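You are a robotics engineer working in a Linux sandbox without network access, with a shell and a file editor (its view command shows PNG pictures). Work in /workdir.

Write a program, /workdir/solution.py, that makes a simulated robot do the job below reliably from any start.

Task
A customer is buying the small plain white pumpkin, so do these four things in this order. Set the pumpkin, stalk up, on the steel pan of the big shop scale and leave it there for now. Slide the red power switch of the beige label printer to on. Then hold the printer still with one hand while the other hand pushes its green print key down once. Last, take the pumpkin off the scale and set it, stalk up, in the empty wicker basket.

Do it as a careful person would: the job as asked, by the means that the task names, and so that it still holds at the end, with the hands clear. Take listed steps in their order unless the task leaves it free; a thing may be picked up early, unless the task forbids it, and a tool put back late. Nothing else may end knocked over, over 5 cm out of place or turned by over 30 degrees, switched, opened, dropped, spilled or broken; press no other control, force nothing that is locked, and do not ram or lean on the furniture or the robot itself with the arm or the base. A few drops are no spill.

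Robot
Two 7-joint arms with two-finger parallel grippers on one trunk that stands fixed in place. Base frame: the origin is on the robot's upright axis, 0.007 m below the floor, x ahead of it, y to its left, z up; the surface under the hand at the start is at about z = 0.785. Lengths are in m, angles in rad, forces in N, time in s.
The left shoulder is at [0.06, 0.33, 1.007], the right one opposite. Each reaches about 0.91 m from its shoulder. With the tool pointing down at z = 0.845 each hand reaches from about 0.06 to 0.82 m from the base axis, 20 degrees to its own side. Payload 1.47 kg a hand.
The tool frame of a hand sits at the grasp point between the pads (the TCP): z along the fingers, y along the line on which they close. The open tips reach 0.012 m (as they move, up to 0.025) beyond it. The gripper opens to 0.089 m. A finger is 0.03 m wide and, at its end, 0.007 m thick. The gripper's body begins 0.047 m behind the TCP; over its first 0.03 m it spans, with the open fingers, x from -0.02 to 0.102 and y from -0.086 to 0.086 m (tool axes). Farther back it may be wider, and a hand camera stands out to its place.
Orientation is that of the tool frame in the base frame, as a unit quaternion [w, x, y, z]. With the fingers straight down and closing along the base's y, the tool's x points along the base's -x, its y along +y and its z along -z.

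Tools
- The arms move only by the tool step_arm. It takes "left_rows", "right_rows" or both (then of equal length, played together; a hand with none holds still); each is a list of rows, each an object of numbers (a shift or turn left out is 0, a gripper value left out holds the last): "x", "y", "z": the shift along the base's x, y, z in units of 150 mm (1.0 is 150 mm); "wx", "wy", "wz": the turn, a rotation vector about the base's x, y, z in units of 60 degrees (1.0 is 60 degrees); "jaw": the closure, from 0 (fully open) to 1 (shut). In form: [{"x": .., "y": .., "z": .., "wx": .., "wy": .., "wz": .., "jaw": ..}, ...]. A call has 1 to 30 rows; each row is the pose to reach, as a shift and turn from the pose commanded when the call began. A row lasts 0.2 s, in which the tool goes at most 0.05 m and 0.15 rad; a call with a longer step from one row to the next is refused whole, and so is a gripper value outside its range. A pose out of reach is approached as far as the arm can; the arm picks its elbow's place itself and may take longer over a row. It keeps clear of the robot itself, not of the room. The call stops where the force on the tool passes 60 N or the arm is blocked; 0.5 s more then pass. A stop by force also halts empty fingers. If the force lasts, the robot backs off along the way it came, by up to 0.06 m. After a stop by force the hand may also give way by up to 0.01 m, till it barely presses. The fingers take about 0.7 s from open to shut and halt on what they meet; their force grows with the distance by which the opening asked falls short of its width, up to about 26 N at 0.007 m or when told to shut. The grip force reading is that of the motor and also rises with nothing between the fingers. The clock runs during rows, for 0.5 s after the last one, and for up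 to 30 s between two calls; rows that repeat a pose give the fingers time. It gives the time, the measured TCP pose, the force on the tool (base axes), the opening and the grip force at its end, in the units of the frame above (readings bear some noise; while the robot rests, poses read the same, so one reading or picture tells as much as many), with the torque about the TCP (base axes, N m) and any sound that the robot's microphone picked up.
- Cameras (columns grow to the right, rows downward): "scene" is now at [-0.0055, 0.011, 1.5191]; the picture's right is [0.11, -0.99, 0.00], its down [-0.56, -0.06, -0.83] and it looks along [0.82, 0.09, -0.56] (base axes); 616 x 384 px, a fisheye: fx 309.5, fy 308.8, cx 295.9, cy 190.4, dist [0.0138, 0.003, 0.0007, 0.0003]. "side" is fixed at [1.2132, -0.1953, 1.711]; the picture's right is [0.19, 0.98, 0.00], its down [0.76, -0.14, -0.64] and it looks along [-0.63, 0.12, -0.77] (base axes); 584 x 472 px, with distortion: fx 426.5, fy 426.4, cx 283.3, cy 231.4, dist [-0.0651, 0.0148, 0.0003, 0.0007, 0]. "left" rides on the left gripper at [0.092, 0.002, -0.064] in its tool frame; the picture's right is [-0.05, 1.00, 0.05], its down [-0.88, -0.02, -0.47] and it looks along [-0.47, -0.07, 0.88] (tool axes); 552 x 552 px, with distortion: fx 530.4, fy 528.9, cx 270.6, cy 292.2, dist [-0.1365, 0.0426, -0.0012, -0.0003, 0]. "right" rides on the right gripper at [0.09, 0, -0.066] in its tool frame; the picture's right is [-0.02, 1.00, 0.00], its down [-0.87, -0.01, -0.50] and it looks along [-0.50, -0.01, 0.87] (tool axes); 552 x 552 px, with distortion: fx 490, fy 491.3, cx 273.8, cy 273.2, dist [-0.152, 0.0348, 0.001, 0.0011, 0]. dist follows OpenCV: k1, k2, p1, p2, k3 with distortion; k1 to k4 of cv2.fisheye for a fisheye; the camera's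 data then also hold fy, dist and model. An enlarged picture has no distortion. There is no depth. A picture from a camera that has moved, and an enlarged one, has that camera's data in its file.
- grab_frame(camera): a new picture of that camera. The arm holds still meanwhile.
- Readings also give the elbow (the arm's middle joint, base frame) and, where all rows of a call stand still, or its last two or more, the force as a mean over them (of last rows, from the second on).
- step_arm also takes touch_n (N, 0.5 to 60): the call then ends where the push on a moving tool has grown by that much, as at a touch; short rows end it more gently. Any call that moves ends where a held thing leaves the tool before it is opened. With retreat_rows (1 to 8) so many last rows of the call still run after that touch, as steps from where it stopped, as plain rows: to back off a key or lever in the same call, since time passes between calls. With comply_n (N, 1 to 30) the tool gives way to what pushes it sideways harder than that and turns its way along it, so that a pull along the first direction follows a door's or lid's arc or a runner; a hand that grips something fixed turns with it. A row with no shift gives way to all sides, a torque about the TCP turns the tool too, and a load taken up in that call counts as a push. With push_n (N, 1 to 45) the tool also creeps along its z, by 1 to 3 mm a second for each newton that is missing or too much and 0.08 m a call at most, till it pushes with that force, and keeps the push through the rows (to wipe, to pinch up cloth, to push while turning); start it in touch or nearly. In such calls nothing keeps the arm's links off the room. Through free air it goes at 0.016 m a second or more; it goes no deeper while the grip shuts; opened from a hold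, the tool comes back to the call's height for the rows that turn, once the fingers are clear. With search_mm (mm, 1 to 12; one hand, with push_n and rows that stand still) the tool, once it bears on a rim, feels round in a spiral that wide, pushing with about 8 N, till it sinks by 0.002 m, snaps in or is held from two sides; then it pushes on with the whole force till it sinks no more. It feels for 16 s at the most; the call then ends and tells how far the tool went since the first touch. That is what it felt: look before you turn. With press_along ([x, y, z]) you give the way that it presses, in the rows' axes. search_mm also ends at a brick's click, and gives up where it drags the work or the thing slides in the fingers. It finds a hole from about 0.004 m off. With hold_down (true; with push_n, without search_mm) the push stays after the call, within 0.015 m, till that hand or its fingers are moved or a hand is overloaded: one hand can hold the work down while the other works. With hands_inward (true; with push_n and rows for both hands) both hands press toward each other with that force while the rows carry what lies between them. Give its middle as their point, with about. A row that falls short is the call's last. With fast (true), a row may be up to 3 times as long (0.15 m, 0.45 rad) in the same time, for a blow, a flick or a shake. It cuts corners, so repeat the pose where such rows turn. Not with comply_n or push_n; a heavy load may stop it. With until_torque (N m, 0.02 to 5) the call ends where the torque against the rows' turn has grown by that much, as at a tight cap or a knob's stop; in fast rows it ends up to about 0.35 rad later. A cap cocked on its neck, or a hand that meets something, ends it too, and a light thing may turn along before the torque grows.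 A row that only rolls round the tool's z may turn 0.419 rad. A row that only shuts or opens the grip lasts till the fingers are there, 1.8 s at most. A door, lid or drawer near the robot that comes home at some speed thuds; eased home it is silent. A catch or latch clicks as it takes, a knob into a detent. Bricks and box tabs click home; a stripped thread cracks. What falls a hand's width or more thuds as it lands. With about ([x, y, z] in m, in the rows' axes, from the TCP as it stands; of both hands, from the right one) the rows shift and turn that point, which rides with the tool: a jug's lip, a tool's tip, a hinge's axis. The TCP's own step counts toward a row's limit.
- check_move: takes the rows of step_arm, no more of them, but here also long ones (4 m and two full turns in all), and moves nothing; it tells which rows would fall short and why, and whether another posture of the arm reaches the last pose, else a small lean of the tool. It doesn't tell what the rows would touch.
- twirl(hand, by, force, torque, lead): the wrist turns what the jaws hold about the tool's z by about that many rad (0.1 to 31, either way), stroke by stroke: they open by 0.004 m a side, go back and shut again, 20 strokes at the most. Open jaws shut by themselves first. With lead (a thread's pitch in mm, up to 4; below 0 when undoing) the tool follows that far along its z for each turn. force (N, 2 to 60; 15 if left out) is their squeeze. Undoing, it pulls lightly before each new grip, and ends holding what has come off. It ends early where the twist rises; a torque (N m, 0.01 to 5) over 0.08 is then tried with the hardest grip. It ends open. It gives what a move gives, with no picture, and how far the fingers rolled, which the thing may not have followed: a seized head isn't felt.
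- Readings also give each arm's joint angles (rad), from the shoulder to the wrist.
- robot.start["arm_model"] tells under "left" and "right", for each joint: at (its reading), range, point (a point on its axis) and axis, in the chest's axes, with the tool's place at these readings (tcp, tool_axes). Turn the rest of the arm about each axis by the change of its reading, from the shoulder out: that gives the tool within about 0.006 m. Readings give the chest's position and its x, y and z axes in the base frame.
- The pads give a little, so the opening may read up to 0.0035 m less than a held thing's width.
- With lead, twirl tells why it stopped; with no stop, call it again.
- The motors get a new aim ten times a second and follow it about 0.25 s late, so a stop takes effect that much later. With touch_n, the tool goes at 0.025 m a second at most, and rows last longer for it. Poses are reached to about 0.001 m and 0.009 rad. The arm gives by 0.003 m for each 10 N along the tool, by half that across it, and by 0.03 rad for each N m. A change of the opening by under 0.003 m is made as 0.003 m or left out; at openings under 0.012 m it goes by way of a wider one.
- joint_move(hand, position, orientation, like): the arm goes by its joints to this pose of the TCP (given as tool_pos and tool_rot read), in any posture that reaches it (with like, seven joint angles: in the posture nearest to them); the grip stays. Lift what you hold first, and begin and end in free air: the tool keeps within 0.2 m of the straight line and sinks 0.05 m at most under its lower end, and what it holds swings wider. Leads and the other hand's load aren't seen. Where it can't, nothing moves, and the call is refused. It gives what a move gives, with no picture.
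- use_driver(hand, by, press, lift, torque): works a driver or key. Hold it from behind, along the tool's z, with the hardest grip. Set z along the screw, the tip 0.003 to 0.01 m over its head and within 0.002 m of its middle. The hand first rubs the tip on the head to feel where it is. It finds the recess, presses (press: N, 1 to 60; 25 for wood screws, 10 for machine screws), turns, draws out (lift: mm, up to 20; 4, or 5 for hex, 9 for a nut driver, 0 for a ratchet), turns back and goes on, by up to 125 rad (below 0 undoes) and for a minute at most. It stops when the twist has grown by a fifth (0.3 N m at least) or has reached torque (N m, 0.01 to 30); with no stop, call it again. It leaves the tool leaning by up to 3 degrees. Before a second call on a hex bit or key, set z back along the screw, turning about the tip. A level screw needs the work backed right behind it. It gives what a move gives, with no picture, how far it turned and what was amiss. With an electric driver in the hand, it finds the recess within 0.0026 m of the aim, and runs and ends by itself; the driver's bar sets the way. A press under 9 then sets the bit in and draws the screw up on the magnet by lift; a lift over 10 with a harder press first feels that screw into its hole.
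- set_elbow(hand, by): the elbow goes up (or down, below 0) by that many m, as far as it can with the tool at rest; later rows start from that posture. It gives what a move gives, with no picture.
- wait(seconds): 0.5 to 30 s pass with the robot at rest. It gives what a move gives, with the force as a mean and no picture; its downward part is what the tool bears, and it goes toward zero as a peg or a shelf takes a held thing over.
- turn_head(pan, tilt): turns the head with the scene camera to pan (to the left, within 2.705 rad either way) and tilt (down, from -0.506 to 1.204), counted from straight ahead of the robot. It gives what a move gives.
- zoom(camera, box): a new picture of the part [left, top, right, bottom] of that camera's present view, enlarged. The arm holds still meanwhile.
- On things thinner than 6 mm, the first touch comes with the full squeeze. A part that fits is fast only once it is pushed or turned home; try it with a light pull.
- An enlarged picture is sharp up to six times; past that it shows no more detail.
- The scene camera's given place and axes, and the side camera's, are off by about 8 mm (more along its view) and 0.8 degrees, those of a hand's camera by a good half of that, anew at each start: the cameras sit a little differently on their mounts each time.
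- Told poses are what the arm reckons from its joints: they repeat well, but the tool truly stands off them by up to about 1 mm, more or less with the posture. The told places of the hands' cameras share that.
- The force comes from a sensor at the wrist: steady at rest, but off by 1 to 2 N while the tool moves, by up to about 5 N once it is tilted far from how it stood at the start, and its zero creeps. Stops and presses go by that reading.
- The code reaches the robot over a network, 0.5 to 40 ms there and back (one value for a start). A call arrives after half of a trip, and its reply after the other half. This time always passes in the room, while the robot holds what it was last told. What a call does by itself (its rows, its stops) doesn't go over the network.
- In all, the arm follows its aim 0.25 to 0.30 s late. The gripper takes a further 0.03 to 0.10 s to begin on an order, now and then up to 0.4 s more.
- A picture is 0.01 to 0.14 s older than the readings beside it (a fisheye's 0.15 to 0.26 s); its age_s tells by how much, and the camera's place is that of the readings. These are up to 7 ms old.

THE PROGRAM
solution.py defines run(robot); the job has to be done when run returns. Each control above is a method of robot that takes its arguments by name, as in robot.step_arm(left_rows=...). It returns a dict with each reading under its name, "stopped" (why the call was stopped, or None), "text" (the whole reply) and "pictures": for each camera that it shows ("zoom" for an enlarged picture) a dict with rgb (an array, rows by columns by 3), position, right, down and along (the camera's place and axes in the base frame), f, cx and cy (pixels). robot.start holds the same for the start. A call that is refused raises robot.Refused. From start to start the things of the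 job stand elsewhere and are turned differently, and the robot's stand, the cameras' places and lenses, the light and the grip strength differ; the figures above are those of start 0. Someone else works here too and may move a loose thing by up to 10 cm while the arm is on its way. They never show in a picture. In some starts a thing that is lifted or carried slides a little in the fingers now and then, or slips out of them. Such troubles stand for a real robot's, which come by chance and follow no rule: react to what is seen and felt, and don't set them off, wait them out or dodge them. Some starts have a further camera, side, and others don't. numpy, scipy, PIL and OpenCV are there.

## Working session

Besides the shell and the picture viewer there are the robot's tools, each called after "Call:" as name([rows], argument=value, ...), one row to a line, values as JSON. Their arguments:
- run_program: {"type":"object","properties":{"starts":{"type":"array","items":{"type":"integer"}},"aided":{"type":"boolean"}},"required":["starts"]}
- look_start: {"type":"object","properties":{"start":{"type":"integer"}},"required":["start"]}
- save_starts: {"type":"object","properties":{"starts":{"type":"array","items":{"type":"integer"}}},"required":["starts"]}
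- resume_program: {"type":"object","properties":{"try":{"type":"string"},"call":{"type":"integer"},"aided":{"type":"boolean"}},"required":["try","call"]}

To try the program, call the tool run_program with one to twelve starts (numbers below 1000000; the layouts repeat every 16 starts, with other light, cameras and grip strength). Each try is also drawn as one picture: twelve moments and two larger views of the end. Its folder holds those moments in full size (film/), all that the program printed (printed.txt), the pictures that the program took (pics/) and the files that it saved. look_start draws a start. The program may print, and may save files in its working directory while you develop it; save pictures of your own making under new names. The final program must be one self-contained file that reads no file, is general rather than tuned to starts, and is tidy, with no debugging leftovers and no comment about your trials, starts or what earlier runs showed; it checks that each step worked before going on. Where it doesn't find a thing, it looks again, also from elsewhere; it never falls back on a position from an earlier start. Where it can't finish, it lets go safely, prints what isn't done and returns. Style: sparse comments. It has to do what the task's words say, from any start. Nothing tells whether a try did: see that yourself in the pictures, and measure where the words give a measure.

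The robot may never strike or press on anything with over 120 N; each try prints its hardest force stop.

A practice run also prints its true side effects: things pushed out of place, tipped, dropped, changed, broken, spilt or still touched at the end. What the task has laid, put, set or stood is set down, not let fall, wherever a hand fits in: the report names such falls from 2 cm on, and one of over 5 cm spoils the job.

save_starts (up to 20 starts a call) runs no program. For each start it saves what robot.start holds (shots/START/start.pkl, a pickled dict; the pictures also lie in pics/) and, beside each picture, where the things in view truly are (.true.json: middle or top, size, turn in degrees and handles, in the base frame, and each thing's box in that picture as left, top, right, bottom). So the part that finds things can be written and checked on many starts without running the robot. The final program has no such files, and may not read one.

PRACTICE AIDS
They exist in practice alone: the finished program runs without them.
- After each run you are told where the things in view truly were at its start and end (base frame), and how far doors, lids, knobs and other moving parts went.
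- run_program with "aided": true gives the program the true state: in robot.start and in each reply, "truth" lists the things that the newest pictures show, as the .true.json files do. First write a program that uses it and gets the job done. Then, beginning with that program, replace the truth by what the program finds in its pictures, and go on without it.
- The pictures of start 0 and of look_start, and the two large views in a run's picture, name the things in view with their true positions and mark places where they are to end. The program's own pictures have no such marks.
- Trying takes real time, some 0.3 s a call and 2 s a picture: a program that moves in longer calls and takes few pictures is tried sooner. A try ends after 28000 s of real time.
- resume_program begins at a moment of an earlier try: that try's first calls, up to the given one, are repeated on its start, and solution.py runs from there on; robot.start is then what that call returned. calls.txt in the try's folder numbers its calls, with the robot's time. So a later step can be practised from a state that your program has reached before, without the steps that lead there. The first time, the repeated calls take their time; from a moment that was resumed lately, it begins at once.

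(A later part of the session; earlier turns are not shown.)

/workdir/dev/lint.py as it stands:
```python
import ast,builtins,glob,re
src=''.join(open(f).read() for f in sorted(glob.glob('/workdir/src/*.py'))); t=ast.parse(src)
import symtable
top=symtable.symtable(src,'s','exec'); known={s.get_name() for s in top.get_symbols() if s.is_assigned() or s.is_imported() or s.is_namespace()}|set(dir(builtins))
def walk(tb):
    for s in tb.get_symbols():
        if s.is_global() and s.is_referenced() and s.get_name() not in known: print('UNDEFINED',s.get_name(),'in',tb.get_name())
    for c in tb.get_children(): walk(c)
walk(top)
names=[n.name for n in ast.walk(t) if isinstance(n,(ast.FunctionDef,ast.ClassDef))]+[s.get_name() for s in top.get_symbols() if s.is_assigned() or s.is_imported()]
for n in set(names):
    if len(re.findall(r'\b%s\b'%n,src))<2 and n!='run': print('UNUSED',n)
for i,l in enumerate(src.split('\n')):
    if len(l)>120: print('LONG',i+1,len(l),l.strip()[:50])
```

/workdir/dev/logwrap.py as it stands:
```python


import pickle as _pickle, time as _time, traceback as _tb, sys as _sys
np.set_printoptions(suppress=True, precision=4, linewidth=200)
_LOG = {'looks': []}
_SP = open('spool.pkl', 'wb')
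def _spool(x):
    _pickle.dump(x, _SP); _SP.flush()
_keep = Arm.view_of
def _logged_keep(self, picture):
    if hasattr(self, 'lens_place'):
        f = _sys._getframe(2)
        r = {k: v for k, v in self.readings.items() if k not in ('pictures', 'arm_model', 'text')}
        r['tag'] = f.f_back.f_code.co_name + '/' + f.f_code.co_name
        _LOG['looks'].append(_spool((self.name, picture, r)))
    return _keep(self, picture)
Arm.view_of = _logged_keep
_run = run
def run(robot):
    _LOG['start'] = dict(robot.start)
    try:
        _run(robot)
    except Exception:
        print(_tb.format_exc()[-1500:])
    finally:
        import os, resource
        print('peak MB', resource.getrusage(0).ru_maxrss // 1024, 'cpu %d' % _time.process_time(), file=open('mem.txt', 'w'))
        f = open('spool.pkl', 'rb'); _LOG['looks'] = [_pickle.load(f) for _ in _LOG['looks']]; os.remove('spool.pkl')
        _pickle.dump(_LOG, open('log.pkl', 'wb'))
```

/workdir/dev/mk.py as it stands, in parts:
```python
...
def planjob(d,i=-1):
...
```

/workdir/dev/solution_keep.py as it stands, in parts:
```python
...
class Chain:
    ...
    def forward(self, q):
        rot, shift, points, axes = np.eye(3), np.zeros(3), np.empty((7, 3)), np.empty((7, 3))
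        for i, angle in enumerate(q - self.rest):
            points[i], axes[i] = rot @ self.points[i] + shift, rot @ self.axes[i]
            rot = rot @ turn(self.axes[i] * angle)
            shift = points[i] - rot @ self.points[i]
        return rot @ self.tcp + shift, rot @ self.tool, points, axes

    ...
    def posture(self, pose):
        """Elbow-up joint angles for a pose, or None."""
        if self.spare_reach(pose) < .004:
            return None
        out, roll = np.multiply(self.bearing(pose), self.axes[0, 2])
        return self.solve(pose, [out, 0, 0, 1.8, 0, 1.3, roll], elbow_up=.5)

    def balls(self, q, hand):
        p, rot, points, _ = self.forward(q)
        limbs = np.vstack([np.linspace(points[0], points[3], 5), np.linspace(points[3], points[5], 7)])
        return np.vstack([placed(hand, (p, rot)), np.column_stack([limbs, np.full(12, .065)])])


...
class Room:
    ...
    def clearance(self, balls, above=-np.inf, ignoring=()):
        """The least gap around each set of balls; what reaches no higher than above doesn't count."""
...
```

```bash
cd /workdir && cat src/1_core.py
```

```text
"""Weigh the white pumpkin, switch the label printer on, print, and put the pumpkin in the basket."""
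import itertools
from contextlib import suppress
from dataclasses import dataclass, field, replace
from functools import cached_property, lru_cache, partial

import cv2
import numpy as np
from scipy import ndimage
from scipy.optimize import least_squares, minimize
from scipy.spatial.distance import cdist
from scipy.spatial.transform import Rotation

UP = np.array([0.0, 0.0, 1.0])


class Trouble(Exception):
    """A step could not be done."""


# ---------------------------------------------------------------- geometry

def unit(v):
    return np.asarray(v, float) / np.linalg.norm(v)


def turn(vector):
    return cv2.Rodrigues(np.asarray(vector, float))[0]


def turn_between(start, end):
    return Rotation.from_matrix(end @ start.T).as_rotvec()


def turn_onto(start, end):
    start, end = unit(start), unit(end)
    return turn(np.cross(start, end) / np.sinc(np.arccos(np.clip(start @ end, -1, 1)) / np.pi))


def yawed(angle):
    return turn([0, 0, angle])


def heading(v):
    return np.arctan2(v[..., 1], v[..., 0])


def wrap(angle):
    return (angle + np.pi) % (2 * np.pi) - np.pi


def at_height(p, z):
    return np.array([p[0], p[1], z])


def apart(a, b):
    return float(np.hypot(a[0] - b[0], a[1] - b[1]))


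def shortfall(value, least, ample):
    """A cost that grows from 0 at ample to 1 at least, and is infinite below."""
    return np.where(value < least, np.inf, (np.maximum(ample - value, 0) / (ample - least)) ** 2)


def moved(pose, by):
    return pose[0] + by, pose[1]


def backed(pose, distance):
    return moved(pose, -distance * pose[1][..., 2])


def pointing(azimuth, tilt):
    """Tool axes with the fingers tilted from straight down toward azimuth, the camera on that side."""
    return yawed(azimuth) @ turn([0, -tilt, 0]) @ np.diag([1.0, -1.0, -1.0])


def line(start, end, step, turn_step):
    """Evenly spaced poses after start, up to end."""
    shift, spin = end[0] - start[0], turn_between(start[1], end[1])
    n = int(np.ceil(max(1, np.linalg.norm(shift) / step, np.linalg.norm(spin) / turn_step) - 1e-6))
    return [(start[0] + shift * i / n, turn(spin * i / n) @ start[1]) for i in range(1, n + 1)]


def polyline(poses, step, turn_step):
    return [pose for a, b in zip(poses, poses[1:]) for pose in line(a, b, step, turn_step)]


# ---------------------------------------------------------------- arms

def both_sides(balls):
    return balls + [(x, -y, z, r) for x, y, z, r in balls]


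# The hand as balls (x, y, z, radius) in the tool frame.
PALM = np.array(both_sides([(0, .02, -.075, .03)]) + [
    (0, 0, -.11, .047), (0, 0, -.15, .047), (0, 0, -.19, .047), (0, 0, -.245, .055),
    (.098, 0, -.076, .028), (.065, 0, -.11, .015)])
OPEN_HAND = np.vstack([PALM, both_sides([
    (.008, .047, .005, .008), (-.008, .047, .005, .008), (0, .048, -.012, .014),
    (0, .056, -.033, .017), (0, .067, -.052, .019), (0, .045, -.08, .02)])])
SHUT_HAND = np.vstack([PALM, both_sides([(0, .017, -.03, .02), (0, .022, -.055, .022)]),
                       (.007, 0, .016, .011), (-.007, 0, .016, .011), (0, 0, -.002, .018)])
SHUT_TIP = np.array([(x, y, .0245) for x in (-.015, .015) for y in (-.007, .007)])
SHUT_FINGERS = np.array([(x, y, .0245 - back, .12 * back) for x in (-.015, -.005, .005, .015)
                         for y in (-.007, .007) for back in np.linspace(0, .03, 5)])
OPEN_TIPS = np.array([(x, y, .0105) for x in (-.015, .015) for y in (-.0515, .0515)])


def placed(balls, pose):
    centres = pose[0][..., None, :] + balls[:, :3] @ np.swapaxes(pose[1], -1, -2)
    return np.concatenate([centres, balls[:, 3:] + 0 * centres[..., :1]], -1)


def gap_between(a, b):
    reach = (cdist(a[:, :3], b[..., :3].reshape(-1, 3)) - a[:, 3:]).min(0)
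    return (reach.reshape(b.shape[:-1]) - b[..., 3]).min(-1)


class Chain:
    """Kinematics of one arm."""

    def __init__(self, model, chest):
        self.rest = np.array(model["at"])
        self.low, self.high = np.array(model["range"]).T + [[.04], [-.04]]
        self.points = np.array(model["point"]) + chest
        self.axes = np.array([unit(a) for a in model["axis"]])
        self.tcp = np.array(model["tcp"]) + chest
        self.tool = Rotation.from_matrix(np.array(model["tool_axes"]).T).as_matrix()
        self.shoulder, elbow, wrist = self.points[[0, 3, 5]]
        self.length = np.linalg.norm(elbow - self.shoulder) + np.linalg.norm(wrist - elbow)
        offset = (self.tcp - wrist) @ self.tool
        self.wrist_back, self.wrist_aside = offset[2], np.hypot(*offset[:2])

    def forward(self, q):
        rot, shift, points, axes = np.eye(3), np.zeros(3), np.empty((7, 3)), np.empty((7, 3))
        for i, angle in enumerate(q - self.rest):
            points[i], axes[i] = rot @ self.points[i] + shift, rot @ self.axes[i]
            rot = rot @ turn(self.axes[i] * angle)
            shift = points[i] - rot @ self.points[i]
        return rot @ self.tcp + shift, rot @ self.tool, points, axes

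    def spare_reach(self, pose):
        z = pose[1][..., 2]
        v = pose[0] - self.wrist_back * z - self.shoulder
        return self.length - np.hypot((v * z).sum(-1), np.linalg.norm(np.cross(v, z), axis=-1) - self.wrist_aside)

    def bearing(self, pose):
        """The wrist's heading from the shoulder, and the hand's roll away from that."""
        out = heading(pose[0] - self.wrist_back * pose[1][..., 2] - self.shoulder)
        return out, wrap(out - heading(np.cross(UP, pose[1][..., 1])))

    def strain(self, pose):
        """How near a pose lies to the arm's limits. A level hand needs more room, and mustn't point outward."""
        spare, (out, roll), z = self.spare_reach(pose), self.bearing(pose), pose[1][..., 2]
        unfolded = self.length - spare - .3 * (1 + z[..., 2]) ** 2
        outward = z[..., 0] * np.cos(out) + z[..., 1] * np.sin(out) + .6 * z[..., 2]
        return (shortfall(spare, .012, .05) + shortfall(unfolded, .17, .23)
                + shortfall(-abs(roll), -2.7, -1.5) + shortfall(-outward, -.3, -.1))

    def solve(self, pose, q, elbow_up=0.0):
        q = np.array(q, float)
        for i in range(50):
            p, rot, points, axes = self.forward(q)
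            error = np.r_[pose[0] - p, .3 * cv2.Rodrigues(pose[1] @ rot.T)[0][:, 0]]
            jac = np.vstack([np.cross(axes, p - points).T, .3 * axes.T])
            inverse = jac.T @ np.linalg.inv(jac @ jac.T + 1e-4 * np.eye(6))
            wish = -np.eye(7)[2] * q[2] * elbow_up * (i < 35)
            change = inverse @ (error - jac @ wish) + wish
            q = np.clip(q + change * min(1, .4 / (abs(change).max() + 1e-9)), self.low, self.high)
            if abs(change).max() < 3e-3:
                break
        return q if np.linalg.norm(error) < .002 else None

    def posture(self, pose):
        """Elbow-up joint angles for a pose, or None."""
        if self.spare_reach(pose) < .004:
            return None
        out, roll = np.multiply(self.bearing(pose), self.axes[0, 2])
        return self.solve(pose, [out, 0, 0, 1.8, 0, 1.3, roll], elbow_up=.5)

    def balls(self, q, hand):
        p, rot, points, _ = self.forward(q)
        limbs = np.vstack([np.linspace(points[0], points[3], 5), np.linspace(points[3], points[5], 7)])
        return np.vstack([placed(hand, (p, rot)), np.column_stack([limbs, np.full(12, .065)])])


class Arm:
    """One arm with its gripper and camera."""

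    def __init__(self, robot, name, readings):
        self.robot, self.name, self.readings = robot, name, readings
        self.side = 1 if name == "left" else -1
        self.chain = Chain(readings["arm_model"][name], np.array(readings["chest position"]))
        p, rot = self.pose
        self.mount = np.zeros(6)
        self.clicks, self.unladen = 0, 0.0
        first = self.view_of(readings["pictures"][name])
        self.lens_place, self.lens_axis = (first.place - p) @ rot, first.axes[:, 2] @ rot

    def read(self, what):
        return np.array(self.readings[f"{self.name}_{what}"], float)

    @property
    def pose(self):
        return self.read("tool_pos"), Rotation.from_quat(np.roll(self.read("tool_rot"), -1)).as_matrix()

    @property
    def angles(self):
        return self.read("joint angles")

    @property
    def wound(self):
        """Whether the shoulder has wound itself away from the elbow-up posture."""
        return abs(self.angles[2]) > 1.3

    @property
    def hand(self):
        return OPEN_HAND if self.read("width") > .02 else SHUT_HAND

    def play(self, rows, **options):
        self.readings.update(self.robot.step_arm(**{f"{self.name}_rows": rows}, **options))
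        self.clicks += "click" in self.readings["text"].partition("heard")[2]
        return self.readings["stopped"]

    def rows(self, poses):
        p, rot = self.pose
        steps = [np.r_[(pose[0] - p) / .15, turn_between(rot, pose[1]) / (np.pi / 3)] for pose in poses]
        return [dict(zip(("x", "y", "z", "wx", "wy", "wz"), step.tolist())) for step in steps]

    def move(self, *poses, step=.04, turn_step=.13, **options):
        """Go through the poses along straight lines; returns why it stopped, or None."""
        path = polyline([self.pose, *poses], step, turn_step)
        for i in range(0, len(path), 22):
            stopped = self.play(self.rows(polyline([self.pose, *path[i:i + 22]], .048, .145)[:30]), **options)
            if stopped:
                return stopped
        return None

    def shift(self, by, **options):
        return self.move(moved(self.pose, by), **options)

    def go(self, *poses, **options):
        """Move through free air; False if the arm falls short."""
        if self.move(*poses, **options):
            raise Trouble(f"the {self.name} arm was stopped on its way")
        return self.distance_to(poses[-1]) < .01 and self.angle_to(poses[-1]) < .06

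    def reaches(self, path):
        rows = self.rows(path[::-(len(path) // 30 + 1)][::-1])
        return "fall short" not in self.robot.check_move(**{f"{self.name}_rows": rows})["text"]

    def distance_to(self, pose):
        return np.linalg.norm(self.pose[0] - pose[0])

    def angle_to(self, pose):
        return np.linalg.norm(turn_between(self.pose[1], pose[1]))

    def rest(self, counter):
        return np.array([.32, .68 * self.side, counter + TALLEST + .12]), pointing(.9 * self.side, .3)

    def swing(self, pose):
        """Go to a pose by the joints, ending with the elbow up."""
        q = self.chain.posture(pose)
        if q is None:
            raise Trouble(f"the {self.name} arm has no posture for a pose on its way")
        quaternion = np.roll(Rotation.from_matrix(pose[1]).as_quat(), 1)
        self.readings.update(self.robot.joint_move(
            hand=self.name, position=pose[0].tolist(), orientation=quaternion.tolist(), like=q.tolist()))
        if self.readings["stopped"]:
            raise Trouble(f"the {self.name} arm was stopped on its way")

    def jaw(self, closure):
        self.play([{"jaw": closure}] * 2)
        return float(self.read("width"))

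    def steady_force(self):
        self.play([{"z": 0.0}] * 4)
        return self.read("mean force")

    def tare(self, weight=0.0):
        self.unladen = self.steady_force()[2] + weight

    def load(self):
        return self.unladen - self.steady_force()[2]

    def look(self):
        self.readings.update(self.robot.wait(seconds=.5))
        return self.view_of(self.robot.grab_frame(camera=self.name)["pictures"][self.name])

    def view_of(self, picture):
        view, (p, rot), half = View(picture, self.mount), self.pose, float(self.read("width")) / 2
        tip = .03 - .29 * half
        finger = np.array([(x, half + y, z) for x in (-.02, .02)
                           for y, z in ((-.005, tip), (.013, tip), (-.005, -.045), (.04, -.045))])
        for side in (1, -1):
            view.hide(p + finger * [1, side, 1] @ rot.T)
        return view

    def viewing(self, eye, target, azimuth):
        """The tool pose that puts the camera at eye, looking at target."""
        rot = pointing(azimuth, .52)
        rot = turn_onto(rot @ self.lens_axis, np.subtract(target, eye)) @ rot
        return np.asarray(eye) - rot @ self.lens_place, rot


# ---------------------------------------------------------------- pictures

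class View:
    """A hand camera's picture, freed of distortion. mount is that camera's correction, shared by its views."""

    def __init__(self, picture, mount):
        self.mount = mount
        self.told_place = np.array(picture["position"], float)
        self.told_axes = np.column_stack([picture[k] for k in ("right", "down", "along")])
        lens = np.array([[picture["f"], 0, picture["cx"]],
                         [0, picture.get("fy", picture["f"]), picture["cy"]], [0, 0, 1]], float)
        border = 24
        self.lens = lens + [[0, 0, border], [0, 0, border], [0, 0, 0]]
        rows, columns = picture["rgb"].shape[:2]
        tools = cv2.fisheye if picture.get("model") == "fisheye" else cv2
        u, v = tools.initUndistortRectifyMap(lens, np.array(picture.get("dist", [0] * 5), float), np.eye(3),
                                             self.lens, (columns + 2 * border, rows + 2 * border), cv2.CV_32FC1)
        self.rgb = cv2.remap(np.asarray(picture["rgb"], np.uint8), u, v, cv2.INTER_CUBIC,
                             borderMode=cv2.BORDER_REPLICATE)
        self.valid = np.uint8((u > 1) & (u < columns - 2) & (v > 1) & (v < rows - 2))

    @property
    def place(self):
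        return self.told_place + self.told_axes @ self.mount[:3]

    @property
    def axes(self):
        return self.told_axes @ turn(self.mount[3:])

    def project(self, points):
        q = (np.asarray(points) - self.place) @ self.axes @ self.lens.T
        return q[..., :2] / np.maximum(q[..., 2:], 1e-3)

    def hide(self, points):
        cv2.fillConvexPoly(self.valid, cv2.convexHull(np.int32(self.project(points))), 0)

    def sample(self, image, points):
        """The values of image at points in space; zero where they are not in sight."""
        pixels = np.float32(self.project(points).reshape(-1, 2))
        count = len(pixels)
        pixels = np.resize(pixels, (count // 1000 + 1, 1000, 2))
        values = cv2.remap(image, pixels, None, cv2.INTER_LINEAR)
        values[cv2.remap(self.valid, pixels, None, cv2.INTER_NEAREST) == 0] = 0
        return values.reshape(-1, *image.shape[2:])[:count].reshape(np.shape(points)[:-1] + image.shape[2:])

    def rays(self, pixels):
        pixels = np.asarray(pixels, float)
        return np.concatenate([pixels, np.ones_like(pixels[..., :1])], -1) @ (self.axes @ np.linalg.inv(self.lens)).T

    def on_plane(self, pixels, z):
        rays, place = self.rays(pixels), self.place
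        return place + rays * (z - place[2]) / rays[..., 2:]

    def share_to(self, point, z):
        """How many times as far off as a point the line of sight through it comes to height z."""
        return (z - self.place[2]) / (point - self.place)[2]

    def flatten(self, image, corner, cell, shape):
        """image as seen on the level plane through corner; rows run along x, columns along y."""
        plane = np.column_stack([[0, cell, 0], [cell, 0, 0], corner - self.place])
        return cv2.warpPerspective(image, self.lens @ self.axes.T @ plane, shape[::-1],
                                   flags=cv2.INTER_LINEAR | cv2.WARP_INVERSE_MAP)

    @property
    @lru_cache(2)
    def tones(self):
        """Log brightness, red against green, and yellow against blue."""
        r, g, b = cv2.split(np.log(cv2.GaussianBlur(np.float32(self.rgb), (0, 0), .8) + 12))
        return cv2.merge([(r + g + b) / 3, r - g, (r + g) / 2 - b])

    @cached_property
    def detail(self):
        """Fine structure with evened-out contrast."""
        light = self.tones[..., 0].copy()
        fine = light - cv2.GaussianBlur(light, (0, 0), 3)
        return fine / np.sqrt(cv2.GaussianBlur(fine * fine, (0, 0), 4) + .012 ** 2) * self.valid

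    @cached_property
    def features(self):
        grey = cv2.cvtColor(self.rgb, cv2.COLOR_RGB2GRAY)
        sift = cv2.SIFT_create(contrastThreshold=.012, enable_precise_upscale=True)
        points = sift.detect(grey, cv2.erode(self.valid, np.ones((9, 9))))
        strongest = {(int(k.pt[0] // 14), int(k.pt[1] // 14)): k for k in sorted(points, key=lambda k: k.response)}
        points, descriptors = sift.compute(grey, list(strongest.values()))
        return np.array([k.pt for k in points]), descriptors
```

```bash
cd /workdir && dev/build.sh dev/trace.py; cat dev/build.sh; cat dev/mk.py; cat dev/trace.py; ls runs/039_start781894/pics runs/038_start781894
```

```text
1637 solution.py
#!/bin/bash
# build.sh            -> final solution.py
# build.sh f1 f2 ...  -> src + logging wrapper + extra dev files
cd /workdir
if [ $# -eq 0 ]; then cat src/*.py > solution.py; else cat src/*.py "$@" dev/logwrap.py > solution.py; fi
python3 -m py_compile solution.py && wc -l solution.py
python3 dev/lint.py
from off import *
import off
def mkjob(d):
    "Job after its survey, from a run's log (or from the old survey runs)"
    f=d+'/room.pkl'
    J=Job.__new__(Job); J.jammed=[]; J.printed=False
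    if '/008_' in d or '/009_' in d:
        arms,T,z,R=cached(d)
    else:
        arms,T=offline(d); L=pickle.load(open(d+'/log.pkl','rb')); z=L['counter']
        for a,m in zip(arms,L['mounts']): a.mount[:]=m
        R=None if os.path.exists(f) else Relief([v for a in arms for v in a.views[1:10]],z,(.1,-.84),(1.06,.84))
    J.arms=arms; J.readings=arms[0].readings
    if not os.path.exists(f):
        off.survey=lambda arms:R
        J.look_around(); D=dict(J.room.__dict__); D['things']={k:dict(t.__dict__) for k,t in J.things.items()}; D['free']=np.float16(D['free'])
        pickle.dump(D,open(f,'wb'))
    D=pickle.load(open(f,'rb')); D['things']={k:mkthing(k,t) for k,t in D['things'].items()}; D['free']=np.float64(D['free'])
    J.room=Room.__new__(Room); J.room.__dict__.update(D); J.things=J.room.things
    return J,T
def desc(arm,pose):
    z=pose[1][:,2]; return '%s tilt%2d roll%4.1f sp%.3f'%(arm.name[0],np.degrees(np.arccos(-z[2])),arm.chain.bearing(pose)[1],arm.chain.spare_reach(pose))
def planjob(d,i=-1):
    "Job as it stood at the i-th plan() of a traced run"
    L=pickle.load(open(d+'/log.pkl','rb')); D,rd,jam=L['plans'][i]
    J=Job.__new__(Job); J.jammed=jam; J.readings=rd; J.arms=[]
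    for n,(lp,la) in zip(('right','left'),L['lenses']):
        a=Arm.__new__(Arm); a.name,a.readings,a.side,a.lens_place,a.lens_axis=n,rd,1 if n=='left' else -1,lp,la
        a.chain=Chain(rd['arm_model'][n],np.array(rd['chest position'])); J.arms.append(a)
    J.room=Room.__new__(Room); J.room.__dict__.update(D)
    J.things=J.room.things={k:mkthing(k,t) for k,t in D['things'].items()}
    J.room.cut_out({}); return J

def mkthing(k,t):
    a=[t[n] for n in ('foot','yaw','size','fit')]
    if k!='pumpkin': return Thing(*a)
    return Pumpkin(*a,axes=t['axes'] if 'axes' in t else yawed(t['yaw'])@(turn(np.radians([6.5,-5.1,1.9]))@turn([0,np.pi,0]) if t.get('face')=='STALK_DOWN' else np.eye(3)))


import sys as _s
_T = open('trace.txt', 'w')
def _p(*a):
    print(*a, file=_T, flush=True)
def _wrap(cls, name, after):
    f = getattr(cls, name)
    def g(self, *a, **k):
        r = f(self, *a, **k); after(self, r, *a, **k); return r
    setattr(cls, name, g)
def _where():
    f, n = _s._getframe(3), []
    while f:
        if f.f_code.co_name not in ('g', 'move', 'shift', 'go', 'run', '<module>') and 'self' in f.f_locals: n.append(f.f_code.co_name)
        f = f.f_back
    return '<'.join(n[:2])
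def _play(self, r, rows, **k):
    t = self.readings['text']; heard = t[t.find('heard'):].split('\n')[0][:40] if 'heard' in t else ''
    _p('%6.1f' % self.readings['clock'], self.name[0], _where(), len(rows), k or '', 'p', self.pose[0], 'F', np.round(self.read('force'), 1), 'w', self.read('width'), 'oF', np.round(self.readings[('left' if self.name == 'right' else 'right') + '_force']), 'j3 %.1f' % self.angles[2], heard, '' if not r else 'TOUCH' if 'as was asked' in r else 'STOP ' + r[:90])
_wrap(Arm, 'play', _play)
def _plan(self, r, *a):
    arm, g, path = r
    _p('PLAN', arm.name, 'lean', getattr(g, 'lean', 'SLIDE'), 'tilt %d' % np.degrees(np.arccos(-g.on(self.things['pumpkin'])[1][2, 2])), 'grasp', g.on(self.things['pumpkin'])[0], 'side %d' % np.sign(g.rot[1, 0]), 'to', path[-1][0], 'endtilt %d' % np.degrees(np.arccos(-path[-1][1][2, 2])), 'top %.3f' % max(p[0][2] for p in path))
_wrap(Job, 'plan', _plan)
_wrap(Job, 'pumpkin_in', lambda self, r, *a: _p('SEE pumpkin', r and '%s %s yaw %.0f size %.3f fit %.2f' % (r.foot, 't%d' % np.degrees(r.tilt), np.degrees(wrap(heading(r.axes[:, 0]) - 2.88)), r.size, r.fit)))
_wrap(Job, 'printer_in', lambda self, r, v: _p('SEE printer', r and '%s yaw %.1f size %.3f fit %.2f switch %s' % (r.foot, np.degrees(wrap(r.yaw + 1.571)), r.size, r.fit, switch_travel(v, r))))
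_pm, _km = printer_moved, pumpkin_moved
def printer_moved(v, p):
    r = _pm(v, p); n = p.fitted(partial(printer_score, v, .003), .001); st = np.concatenate(printer_edges(v, .002, n))
    _p('STANDS', not r, 'share %.2f' % ((st > .08).sum() / max(1, np.count_nonzero(st))), n.at(KEY) - p.at(KEY)); return r
def pumpkin_moved(v, p):
    r = _km(v, p); _p('STANDS pumpkin', not r); return r
_survey = survey
def survey(arms):
    _LOG['relief'] = relief = _survey(arms)
    _LOG['mounts'] = [a.mount.copy() for a in arms]; _LOG['counter'] = relief.corner[2]
    globals()['_relief'] = _LOG.pop('relief')
    return relief
def _rec(self, r):
    relief = _relief
    _p('SURVEY', 'counter %.4f' % relief.corner[2], *['%s %s %.0f %.3f %.2f;' % (n, t.foot[:2], np.degrees(wrap(t.yaw)), t.size, t.fit) for n, t in self.things.items()])
    h = (self.room.free == 0).sum(2) * self.room.voxel
    a = np.hstack([cv2.resize(relief.skyline()[::-1, ::-1, 2] - relief.corner[2], h.shape[::-1], interpolation=0), h[::-1, ::-1]])
    cv2.imwrite('sky.png', cv2.resize(cv2.applyColorMap(np.uint8(np.clip(a / .3, 0, 1) * 255), cv2.COLORMAP_TURBO), None, fx=2, fy=2, interpolation=0))
_wrap(Job, 'look_around', _rec)
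def _pick(self, r, arm, g, tol):
    pose = g.on(self.things['pumpkin']); s = self.things['pumpkin'].size
    _p('PICK', r, 'lean', g.lean, 'tilt %d' % np.degrees(np.arccos(-g.on(self.things['pumpkin'])[1][2, 2])), 'side %d' % np.sign(g.rot[1, 0]), 'size %.3f' % s, 'w/s %.4f' % (arm.read('width') / s), 'off(tool)', np.round(1000 * (arm.pose[0] - pose[0]) @ pose[1], 1), 'grip', arm.read('grip_force'))
_wrap(Job, 'pick', _pick)
_plan0 = Job.plan
def _snap(self, *a):
    def plain(t): return {k: v for k, v in t.__dict__.items() if k != 'centre'}
    D = dict(self.room.__dict__, things={k: plain(t) for k, t in self.things.items()}, free=None)
    _LOG.setdefault('plans', []).append((D, {k: v for k, v in self.readings.items() if k != 'pictures'}, list(self.jammed)))
    _LOG['lenses'] = [(a.lens_place, a.lens_axis) for a in self.arms]
    return _plan0(self, *a)
Job.plan = _snap
runs/038_start781894:
calls.txt
film
film.png
log.pkl
mem.txt
pics
printed.txt
sky.png
solution.py
trace.txt

runs/039_start781894/pics:
425_scene.json
425_scene.png
426_side.json
426_side.png
427_zoom.json
427_zoom.png
```

View /workdir/runs/039_start781894/pics/427_zoom.png

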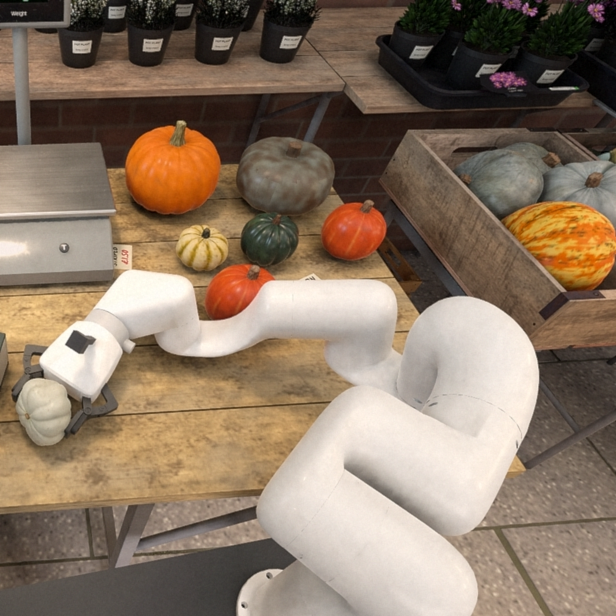

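View /workdir/runs/038_start781894/sky.png

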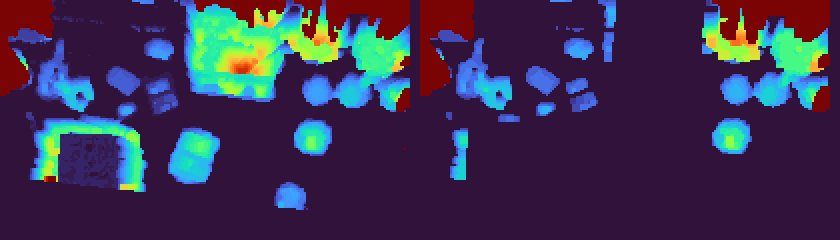

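```bash
cd /workdir && grep -n "PLAN\|PICK\|SEE pumpkin" runs/038_start781894/trace.txt | cut -c1-200; cat runs/039_start781894/printed.txt | head -30
```

```text
22:SEE pumpkin [ 0.2721 -0.3248  0.7836] t0 yaw -92 size 1.025 fit 0.89
25:PLAN right lean 26 tilt 31 grasp [ 0.2669 -0.3255  0.8203] side -1 to [ 0.8227 -0.1375  0.9279] endtilt 31 top 0.973
35:PICK True lean 26 tilt 31 side -1 size 1.025 w/s 0.0838 off(tool) [ -4.3  -5.7 -11.3] grip 27.4
62:SEE pumpkin [ 0.8233 -0.1426  0.8911] t0 yaw 179 size 1.025 fit 0.98
148:SEE pumpkin [ 0.8232 -0.1422  0.891 ] t0 yaw 179 size 1.025 fit 0.98
151:PLAN right lean 26 tilt 36 grasp [ 0.8216 -0.1379  0.9291] side 1 to [0.412  0.4286 0.8309] endtilt 36 top 0.990
170:PICK False lean 26 tilt 36 side 1 size 1.025 w/s 0.0866 off(tool) [  17.1    7.  -102.6] grip 0.1
174:SEE pumpkin [ 0.8247 -0.1424  0.891 ] t0 yaw 175 size 1.025 fit 0.98
177:PLAN right lean 26 tilt 31 grasp [ 0.8242 -0.1373  0.9277] side 1 to [0.437  0.3985 0.8295] endtilt 31 top 0.988
187:PICK True lean 26 tilt 31 side 1 size 1.025 w/s 0.0843 off(tool) [ 4.   6.8 -8.2] grip 27.2
204:SEE pumpkin None
207:SEE pumpkin None
210:SEE pumpkin None
220:SEE pumpkin None
224:SEE pumpkin [ 0.5597 -0.0876  0.7836] t170 yaw -38 size 1.016 fit 0.62
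233:SEE pumpkin [ 0.5594 -0.0877  0.7836] t170 yaw -38 size 1.023 fit 0.99
240:PLAN left lean 0 tilt 10 grasp [ 0.5575 -0.0904  0.8012] side 1 to [ 0.5543 -0.1492  0.8319] endtilt 83 top 0.892
281:PICK False lean 0 tilt 10 side 1 size 1.023 w/s 0.0868 off(tool) [  -3.5   -2.5 -114.6] grip 0.1
285:SEE pumpkin [ 0.5525 -0.0881  0.7836] t170 yaw -34 size 1.029 fit 0.98
292:PLAN right lean -30 tilt 26 grasp [ 0.5479 -0.0949  0.8182] side 1 to [ 0.3756 -0.065   0.8263] endtilt 81 top 0.936
302:PICK True lean -30 tilt 26 side 1 size 1.029 w/s 0.0858 off(tool) [-2.5 -6.  -8.4] grip 28.3
335:SEE pumpkin [ 0.391  -0.1202  0.7836] t0 yaw 37 size 1.025 fit 0.84
338:SEE pumpkin [ 0.3907 -0.1203  0.7836] t0 yaw 37 size 1.025 fit 1.00
344:PLAN left lean 26 tilt 27 grasp [ 0.393  -0.1226  0.8188] side 1 to [0.3935 0.4547 0.828 ] endtilt 27 top 0.981
354:PICK True lean 26 tilt 27 side 1 size 1.025 w/s 0.0838 off(tool) [  2.    6.3 -12.8] grip 27.5
376:SEE pumpkin [0.3905 0.4574 0.793 ] t0 yaw 37 size 1.025 fit 0.87
{'right_tool_pos': [0.3755, -0.0662, 0.8266], 'right_tool_rot': [-0.585, 0.262, 0.711, 0.29], 'right_force': [1.5, 0.7, 0.6], 'right_mean force': [0.36, -0.63, 1.23], 'right_torque': [-0.13, -0.21, 0.15], 'right_width': 0.0883, 'right_grip_force': 28.3, 'right_joint angles': [-0.953, 1.532, 1.232, 2.028, -0.161, 1.213, -1.967], 'right_elbow': [0.2701, -0.5411, 1.0009]}
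```

```bash
cd /workdir/dev && sed -n 292,334p ../runs/038_start781894/trace.txt | cut -c1-170; cat > t_fore.py <<'E'
from mk import *
J=planjob('../runs/038_start781894',4)
arm=J.arms[0]; ch=arm.chain
q=np.array([-0.953,1.532,1.232,2.028,-0.161,1.213,-1.967])
p,rot,pts,ax=ch.forward(q)
print(p); print(pts); print(ax)
b=ch.balls(q,OPEN_HAND)
print([round(float(J.room.clearance(x[None],ignoring=['pumpkin'])),3) for x in b])
q2=ch.posture((p,rot)); print(q2); print(ch.forward(q2)[2])
b=ch.balls(q2,OPEN_HAND)
print([round(float(J.room.clearance(x[None],ignoring=['pumpkin'])),3) for x in b])
print(ch.rest, ch.low, ch.high); print(ch.points); print(ch.axes); print(ch.tcp, ch.wrist_back, ch.wrist_aside, ch.length)
E
python3 t_fore.py
```

```text
PLAN right lean -30 tilt 26 grasp [ 0.5479 -0.0949  0.8182] side 1 to [ 0.3756 -0.065   0.8263] endtilt 81 top 0.936
 608.9 r jaw<bring_pumpkin 2  p [ 0.586  -0.1093  0.8991] F [ 0.6 -0.1 -0.2] w 0.0888 oF [-1.  0.  0.] j3 0.8  
 610.2 r steady_force<tare 4  p [ 0.586  -0.1092  0.8991] F [ 0.6 -0.2 -0.2] w 0.0888 oF [-0.  0.  0.] j3 0.8  
 612.2 r pick<bring_pumpkin 7 {'touch_n': 4} p [ 0.5727 -0.1046  0.8717] F [ 0.7 -0.4 -0.1] w 0.0888 oF [-0.  0.  0.] j3 0.8  
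STANDS pumpkin True
 616.0 r pick<bring_pumpkin 11 {'touch_n': 5} p [ 0.5559 -0.0982  0.834 ] F [ 0.6 -0.3 -0.3] w 0.0888 oF [-1.  0.  0.] j3 0.8  
 620.6 r pick<bring_pumpkin 20 {'touch_n': 6} p [ 0.5468 -0.0943  0.8167] F [ 0.9 -1.1  3.4] w 0.0893 oF [-0.  0. -0.] j3 0.8  
 621.8 r jaw<pick 2  p [ 0.5471 -0.0943  0.8173] F [ 1.6 -1.7  5.4] w 0.0883 oF [-0.  0.  0.] j3 0.8  
 623.7 r pick<bring_pumpkin 3  p [ 0.5458 -0.0945  0.8285] F [ 0.7 -0.2 -2.3] w 0.0883 oF [-1.  0. -0.] j3 0.8  
 625.0 r steady_force<load 4  p [ 0.5459 -0.0944  0.8287] F [ 0.6 -0.3 -2.3] w 0.0883 oF [-1.  0.  0.] j3 0.8  
PICK True lean -30 tilt 26 side 1 size 1.029 w/s 0.0858 off(tool) [-2.5 -6.  -8.4] grip 28.3
 626.4 r carry<bring_pumpkin 4  p [ 0.5475 -0.0951  0.8528] F [ 0.5 -0.3 -2.4] w 0.0883 oF [-1.  0.  0.] j3 0.9  
 627.8 r carry<bring_pumpkin 4  p [ 0.5478 -0.0937  0.924 ] F [ 0.7 -0.3 -2.6] w 0.0883 oF [-1.  0. -0.] j3 0.9  
 632.7 r carry<bring_pumpkin 22  p [ 0.3753 -0.0653  0.8999] F [ 0.4 -0.2 -2.4] w 0.0883 oF [-1.  0. -0.] j3 1.5  
 635.3 r carry<bring_pumpkin 10  p [ 0.3764 -0.0646  0.8921] F [ 1.  -0.5 -2. ] w 0.0883 oF [-1.  0. -0.] j3 1.4  
 637.2 r carry<bring_pumpkin 7 {'touch_n': 5} p [ 0.3756 -0.066   0.8589] F [ 0.7 -0.4 -1.7] w 0.0883 oF [-1.  0.  0.] j3 1.3  
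 638.6 r steady_force<tare 4  p [ 0.3755 -0.0661  0.8592] F [ 0.9 -0.4 -1.8] w 0.0883 oF [-1.  0.  0.] j3 1.3  
 640.0 r steady_force<load 4  p [ 0.3755 -0.066   0.8591] F [ 0.9 -0.5 -1.8] w 0.0883 oF [-1.  0. -0.] j3 1.3  
 644.9 r set_down<landed 22 {'touch_n': 2} p [ 0.3754 -0.0662  0.8332] F [ 0.9 -0.6 -1.8] w 0.0883 oF [-1.  0.  0.] j3 1.2  
 646.8 r set_down<landed 18 {'touch_n': 2} p [ 0.3753 -0.0662  0.8273] F [ 1.1 -0.6 -2. ] w 0.0883 oF [-1.  0.  0.] j3 1.2  TOUCH
 647.6 r set_down<landed 1  p [ 0.375  -0.0658  0.8268] F [-0.5 -2.1  1.4] w 0.0883 oF [-1.  0. -0.] j3 1.2  
 649.0 r steady_force<load 4  p [ 0.3753 -0.066   0.8266] F [1.5 0.7 0.6] w 0.0883 oF [-0.  0.  0.] j3 1.2  
 650.3 r jaw<release 2  p [ 0.3758 -0.0666  0.8263] F [ 1.7 -1.3  0.5] w 0.0888 oF [-1.  0.  0.] j3 1.2  
 651.5 r release<carry 3  p [ 0.3748 -0.0666  0.8342] F [ 1.7 -0.7  0. ] w 0.0888 oF [-1.  0.  0.] j3 1.2  
 652.8 r steady_force<load 4  p [ 0.3749 -0.0667  0.834 ] F [ 2.1 -0.7  0.4] w 0.0888 oF [-1.  0.  0.] j3 1.2  
 654.0 r release<carry 3  p [ 0.3744 -0.0665  0.842 ] F [ 1.5 -0.6  0. ] w 0.0888 oF [-1.  0.  0.] j3 1.3  
 655.4 r steady_force<load 4  p [ 0.3746 -0.0665  0.8419] F [ 1.3 -0.9 -0.3] w 0.0888 oF [-1.  0.  0.] j3 1.3  
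 656.5 r release<carry 3  p [ 0.3739 -0.0677  0.8501] F [ 1.9 -1.2  0.7] w 0.0888 oF [-1.  0.  0.] j3 1.3  
 657.9 r steady_force<load 4  p [ 0.3739 -0.0677  0.85  ] F [ 2.3 -1.5  1. ] w 0.0888 oF [-1.  0.  0.] j3 1.3  
 659.2 r release<carry 3  p [ 0.373  -0.0682  0.8583] F [ 0.9 -1.3  1. ] w 0.0888 oF [-1.  0.  0.] j3 1.3  
 660.5 r steady_force<load 4  p [ 0.3731 -0.0682  0.8582] F [ 1.2 -1.4  1.3] w 0.0888 oF [-1.  0. -0.] j3 1.3  
 661.7 r release<carry 3  p [ 0.3719 -0.0693  0.8661] F [ 1.3 -0.9  0.1] w 0.0888 oF [-1.  0. -0.] j3 1.3  
 663.1 r steady_force<load 4  p [ 0.3719 -0.0693  0.8661] F [ 1.  -0.9  0.6] w 0.0888 oF [-1.  0. -0.] j3 1.3  
 664.2 r release<carry 3  p [ 0.372  -0.0692  0.8742] F [ 1.3 -0.9  1. ] w 0.0888 oF [-1.  0. -0.] j3 1.3  
 665.6 r steady_force<load 4  p [ 0.3721 -0.0693  0.8741] F [ 1.5 -1.1  1.3] w 0.0888 oF [-1.  0. -0.] j3 1.3  
 668.4 r release<carry 11  p [ 0.4229 -0.1231  0.885 ] F [ 0.7 -0.7  0.1] w 0.0888 oF [-1.  0. -0.] j3 1.3  
 669.8 r follow_route<park 3  p [ 0.4225 -0.1234  0.9345] F [ 0.9 -0.7  0.1] w 0.0888 oF [-1.  0.  0.] j3 1.4  
 674.7 r follow_route<park 22  p [ 0.3566 -0.4825  1.0913] F [ 0.2  0.3 -0.8] w 0.0888 oF [-1.  0. -0.] j3 2.5  
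 677.7 r follow_route<park 12  p [ 0.3202 -0.6806  1.204 ] F [ 0.   0.  -0.3] w 0.0888 oF [-1.  0.  0.] j3 2.3  
 678.4 r follow_route<park 1  p [ 0.32   -0.6807  1.2038] F [ 0.2  0.  -0.5] w 0.0888 oF [-1.  0.  0.] j3 2.3  
 687.2 r follow_route<travel 22  p [ 0.3401 -0.1415  0.9717] F [ 0.3  0.3 -0.7] w 0.0888 oF [-1.  0. -0.] j3 0.5  
 688.3 r follow_route<travel 2  p [ 0.3416 -0.0941  0.9515] F [ 0.3 -0.1 -0.6] w 0.0888 oF [-1.  0. -0.] j3 0.6  
 689.0 r follow_route<travel 1  p [ 0.3415 -0.0941  0.9516] F [ 0.2  0.1 -0.6] w 0.0888 oF [-1.  0. -0.] j3 0.6  
[ 0.3754 -0.0661  0.8265]
[[ 0.0599 -0.33    1.0072]
 [ 0.0599 -0.33    1.0072]
 [ 0.2295 -0.5687  1.0186]
 [ 0.2702 -0.5405  1.0011]
 [ 0.4881 -0.2911  0.8845]
 [ 0.4881 -0.2911  0.8845]
 [ 0.4773 -0.1737  0.8488]]
[[ 0.      0.      1.    ]
 [ 0.8152  0.5792  0.    ]
 [ 0.5788 -0.8146  0.0388]
 [ 0.2498  0.2222  0.9425]
 [ 0.4411  0.8403 -0.3151]
 [ 0.1083  0.2987  0.9482]
 [-0.68    0.718  -0.1485]]
[0.026, 0.022, 0.012, 0.018, 0.024, 0.024, 0.105, 0.108, 0.028, 0.028, 0.028, 0.027, 0.023, 0.04, 0.037, 0.021, 0.026, 0.025, 0.024, 0.03, 0.159, 0.157, 0.156, 0.154, 0.152, 0.152, 0.123, 0.072, 0.029, -0.008, -0.014, -0.0]
[ 0.1519  0.7027  0.0097  1.9446  0.9662  1.7004 -2.8401]
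[[ 0.0599 -0.33    1.0072]
 [ 0.0599 -0.33    1.0072]
 [ 0.2471 -0.3013  1.2308]
 [ 0.2866 -0.2948  1.1969]
 [ 0.5141 -0.2566  0.9321]
 [ 0.5141 -0.2566  0.9321]
 [ 0.4773 -0.1737  0.8488]]
[0.026, 0.022, 0.012, 0.018, 0.024, 0.024, 0.105, 0.108, 0.028, 0.028, 0.028, 0.027, 0.023, 0.04, 0.037, 0.021, 0.026, 0.025, 0.024, 0.03, 0.159, 0.206, 0.253, 0.283, 0.285, 0.285, 0.232, 0.181, 0.136, 0.098, 0.076, 0.057]
[ 0.9306 -0.3026 -0.2587  1.86   -0.0765  1.5745 -2.4588] [-3.0143 -1.9846 -3.0143 -0.0124 -3.0143 -1.6181 -3.0143] [3.0143 2.0195 3.0143 3.1191 3.0143 3.0667 3.0143]
[[ 0.0599 -0.33    1.0072]
 [ 0.0599 -0.33    1.0072]
 [ 0.0077 -0.4     1.2869]
 [ 0.0474 -0.3692  1.302 ]
 [ 0.3166 -0.1579  1.3806]
 [ 0.3166 -0.1579  1.3806]
 [ 0.3756 -0.1099  1.2837]]
[[ 0.      0.      1.    ]
 [-0.8019  0.5974  0.    ]
 [-0.1781 -0.239   0.9545]
 [-0.6294  0.7733  0.0763]
 [ 0.7758  0.631   0.004 ]
 [-0.631   0.7758 -0.0001]
 [ 0.0003  0.0001 -1.    ]]
[ 0.3757 -0.1099  1.1339] 0.24672251766387435 0.07606378427082877 0.6487902703283333
```

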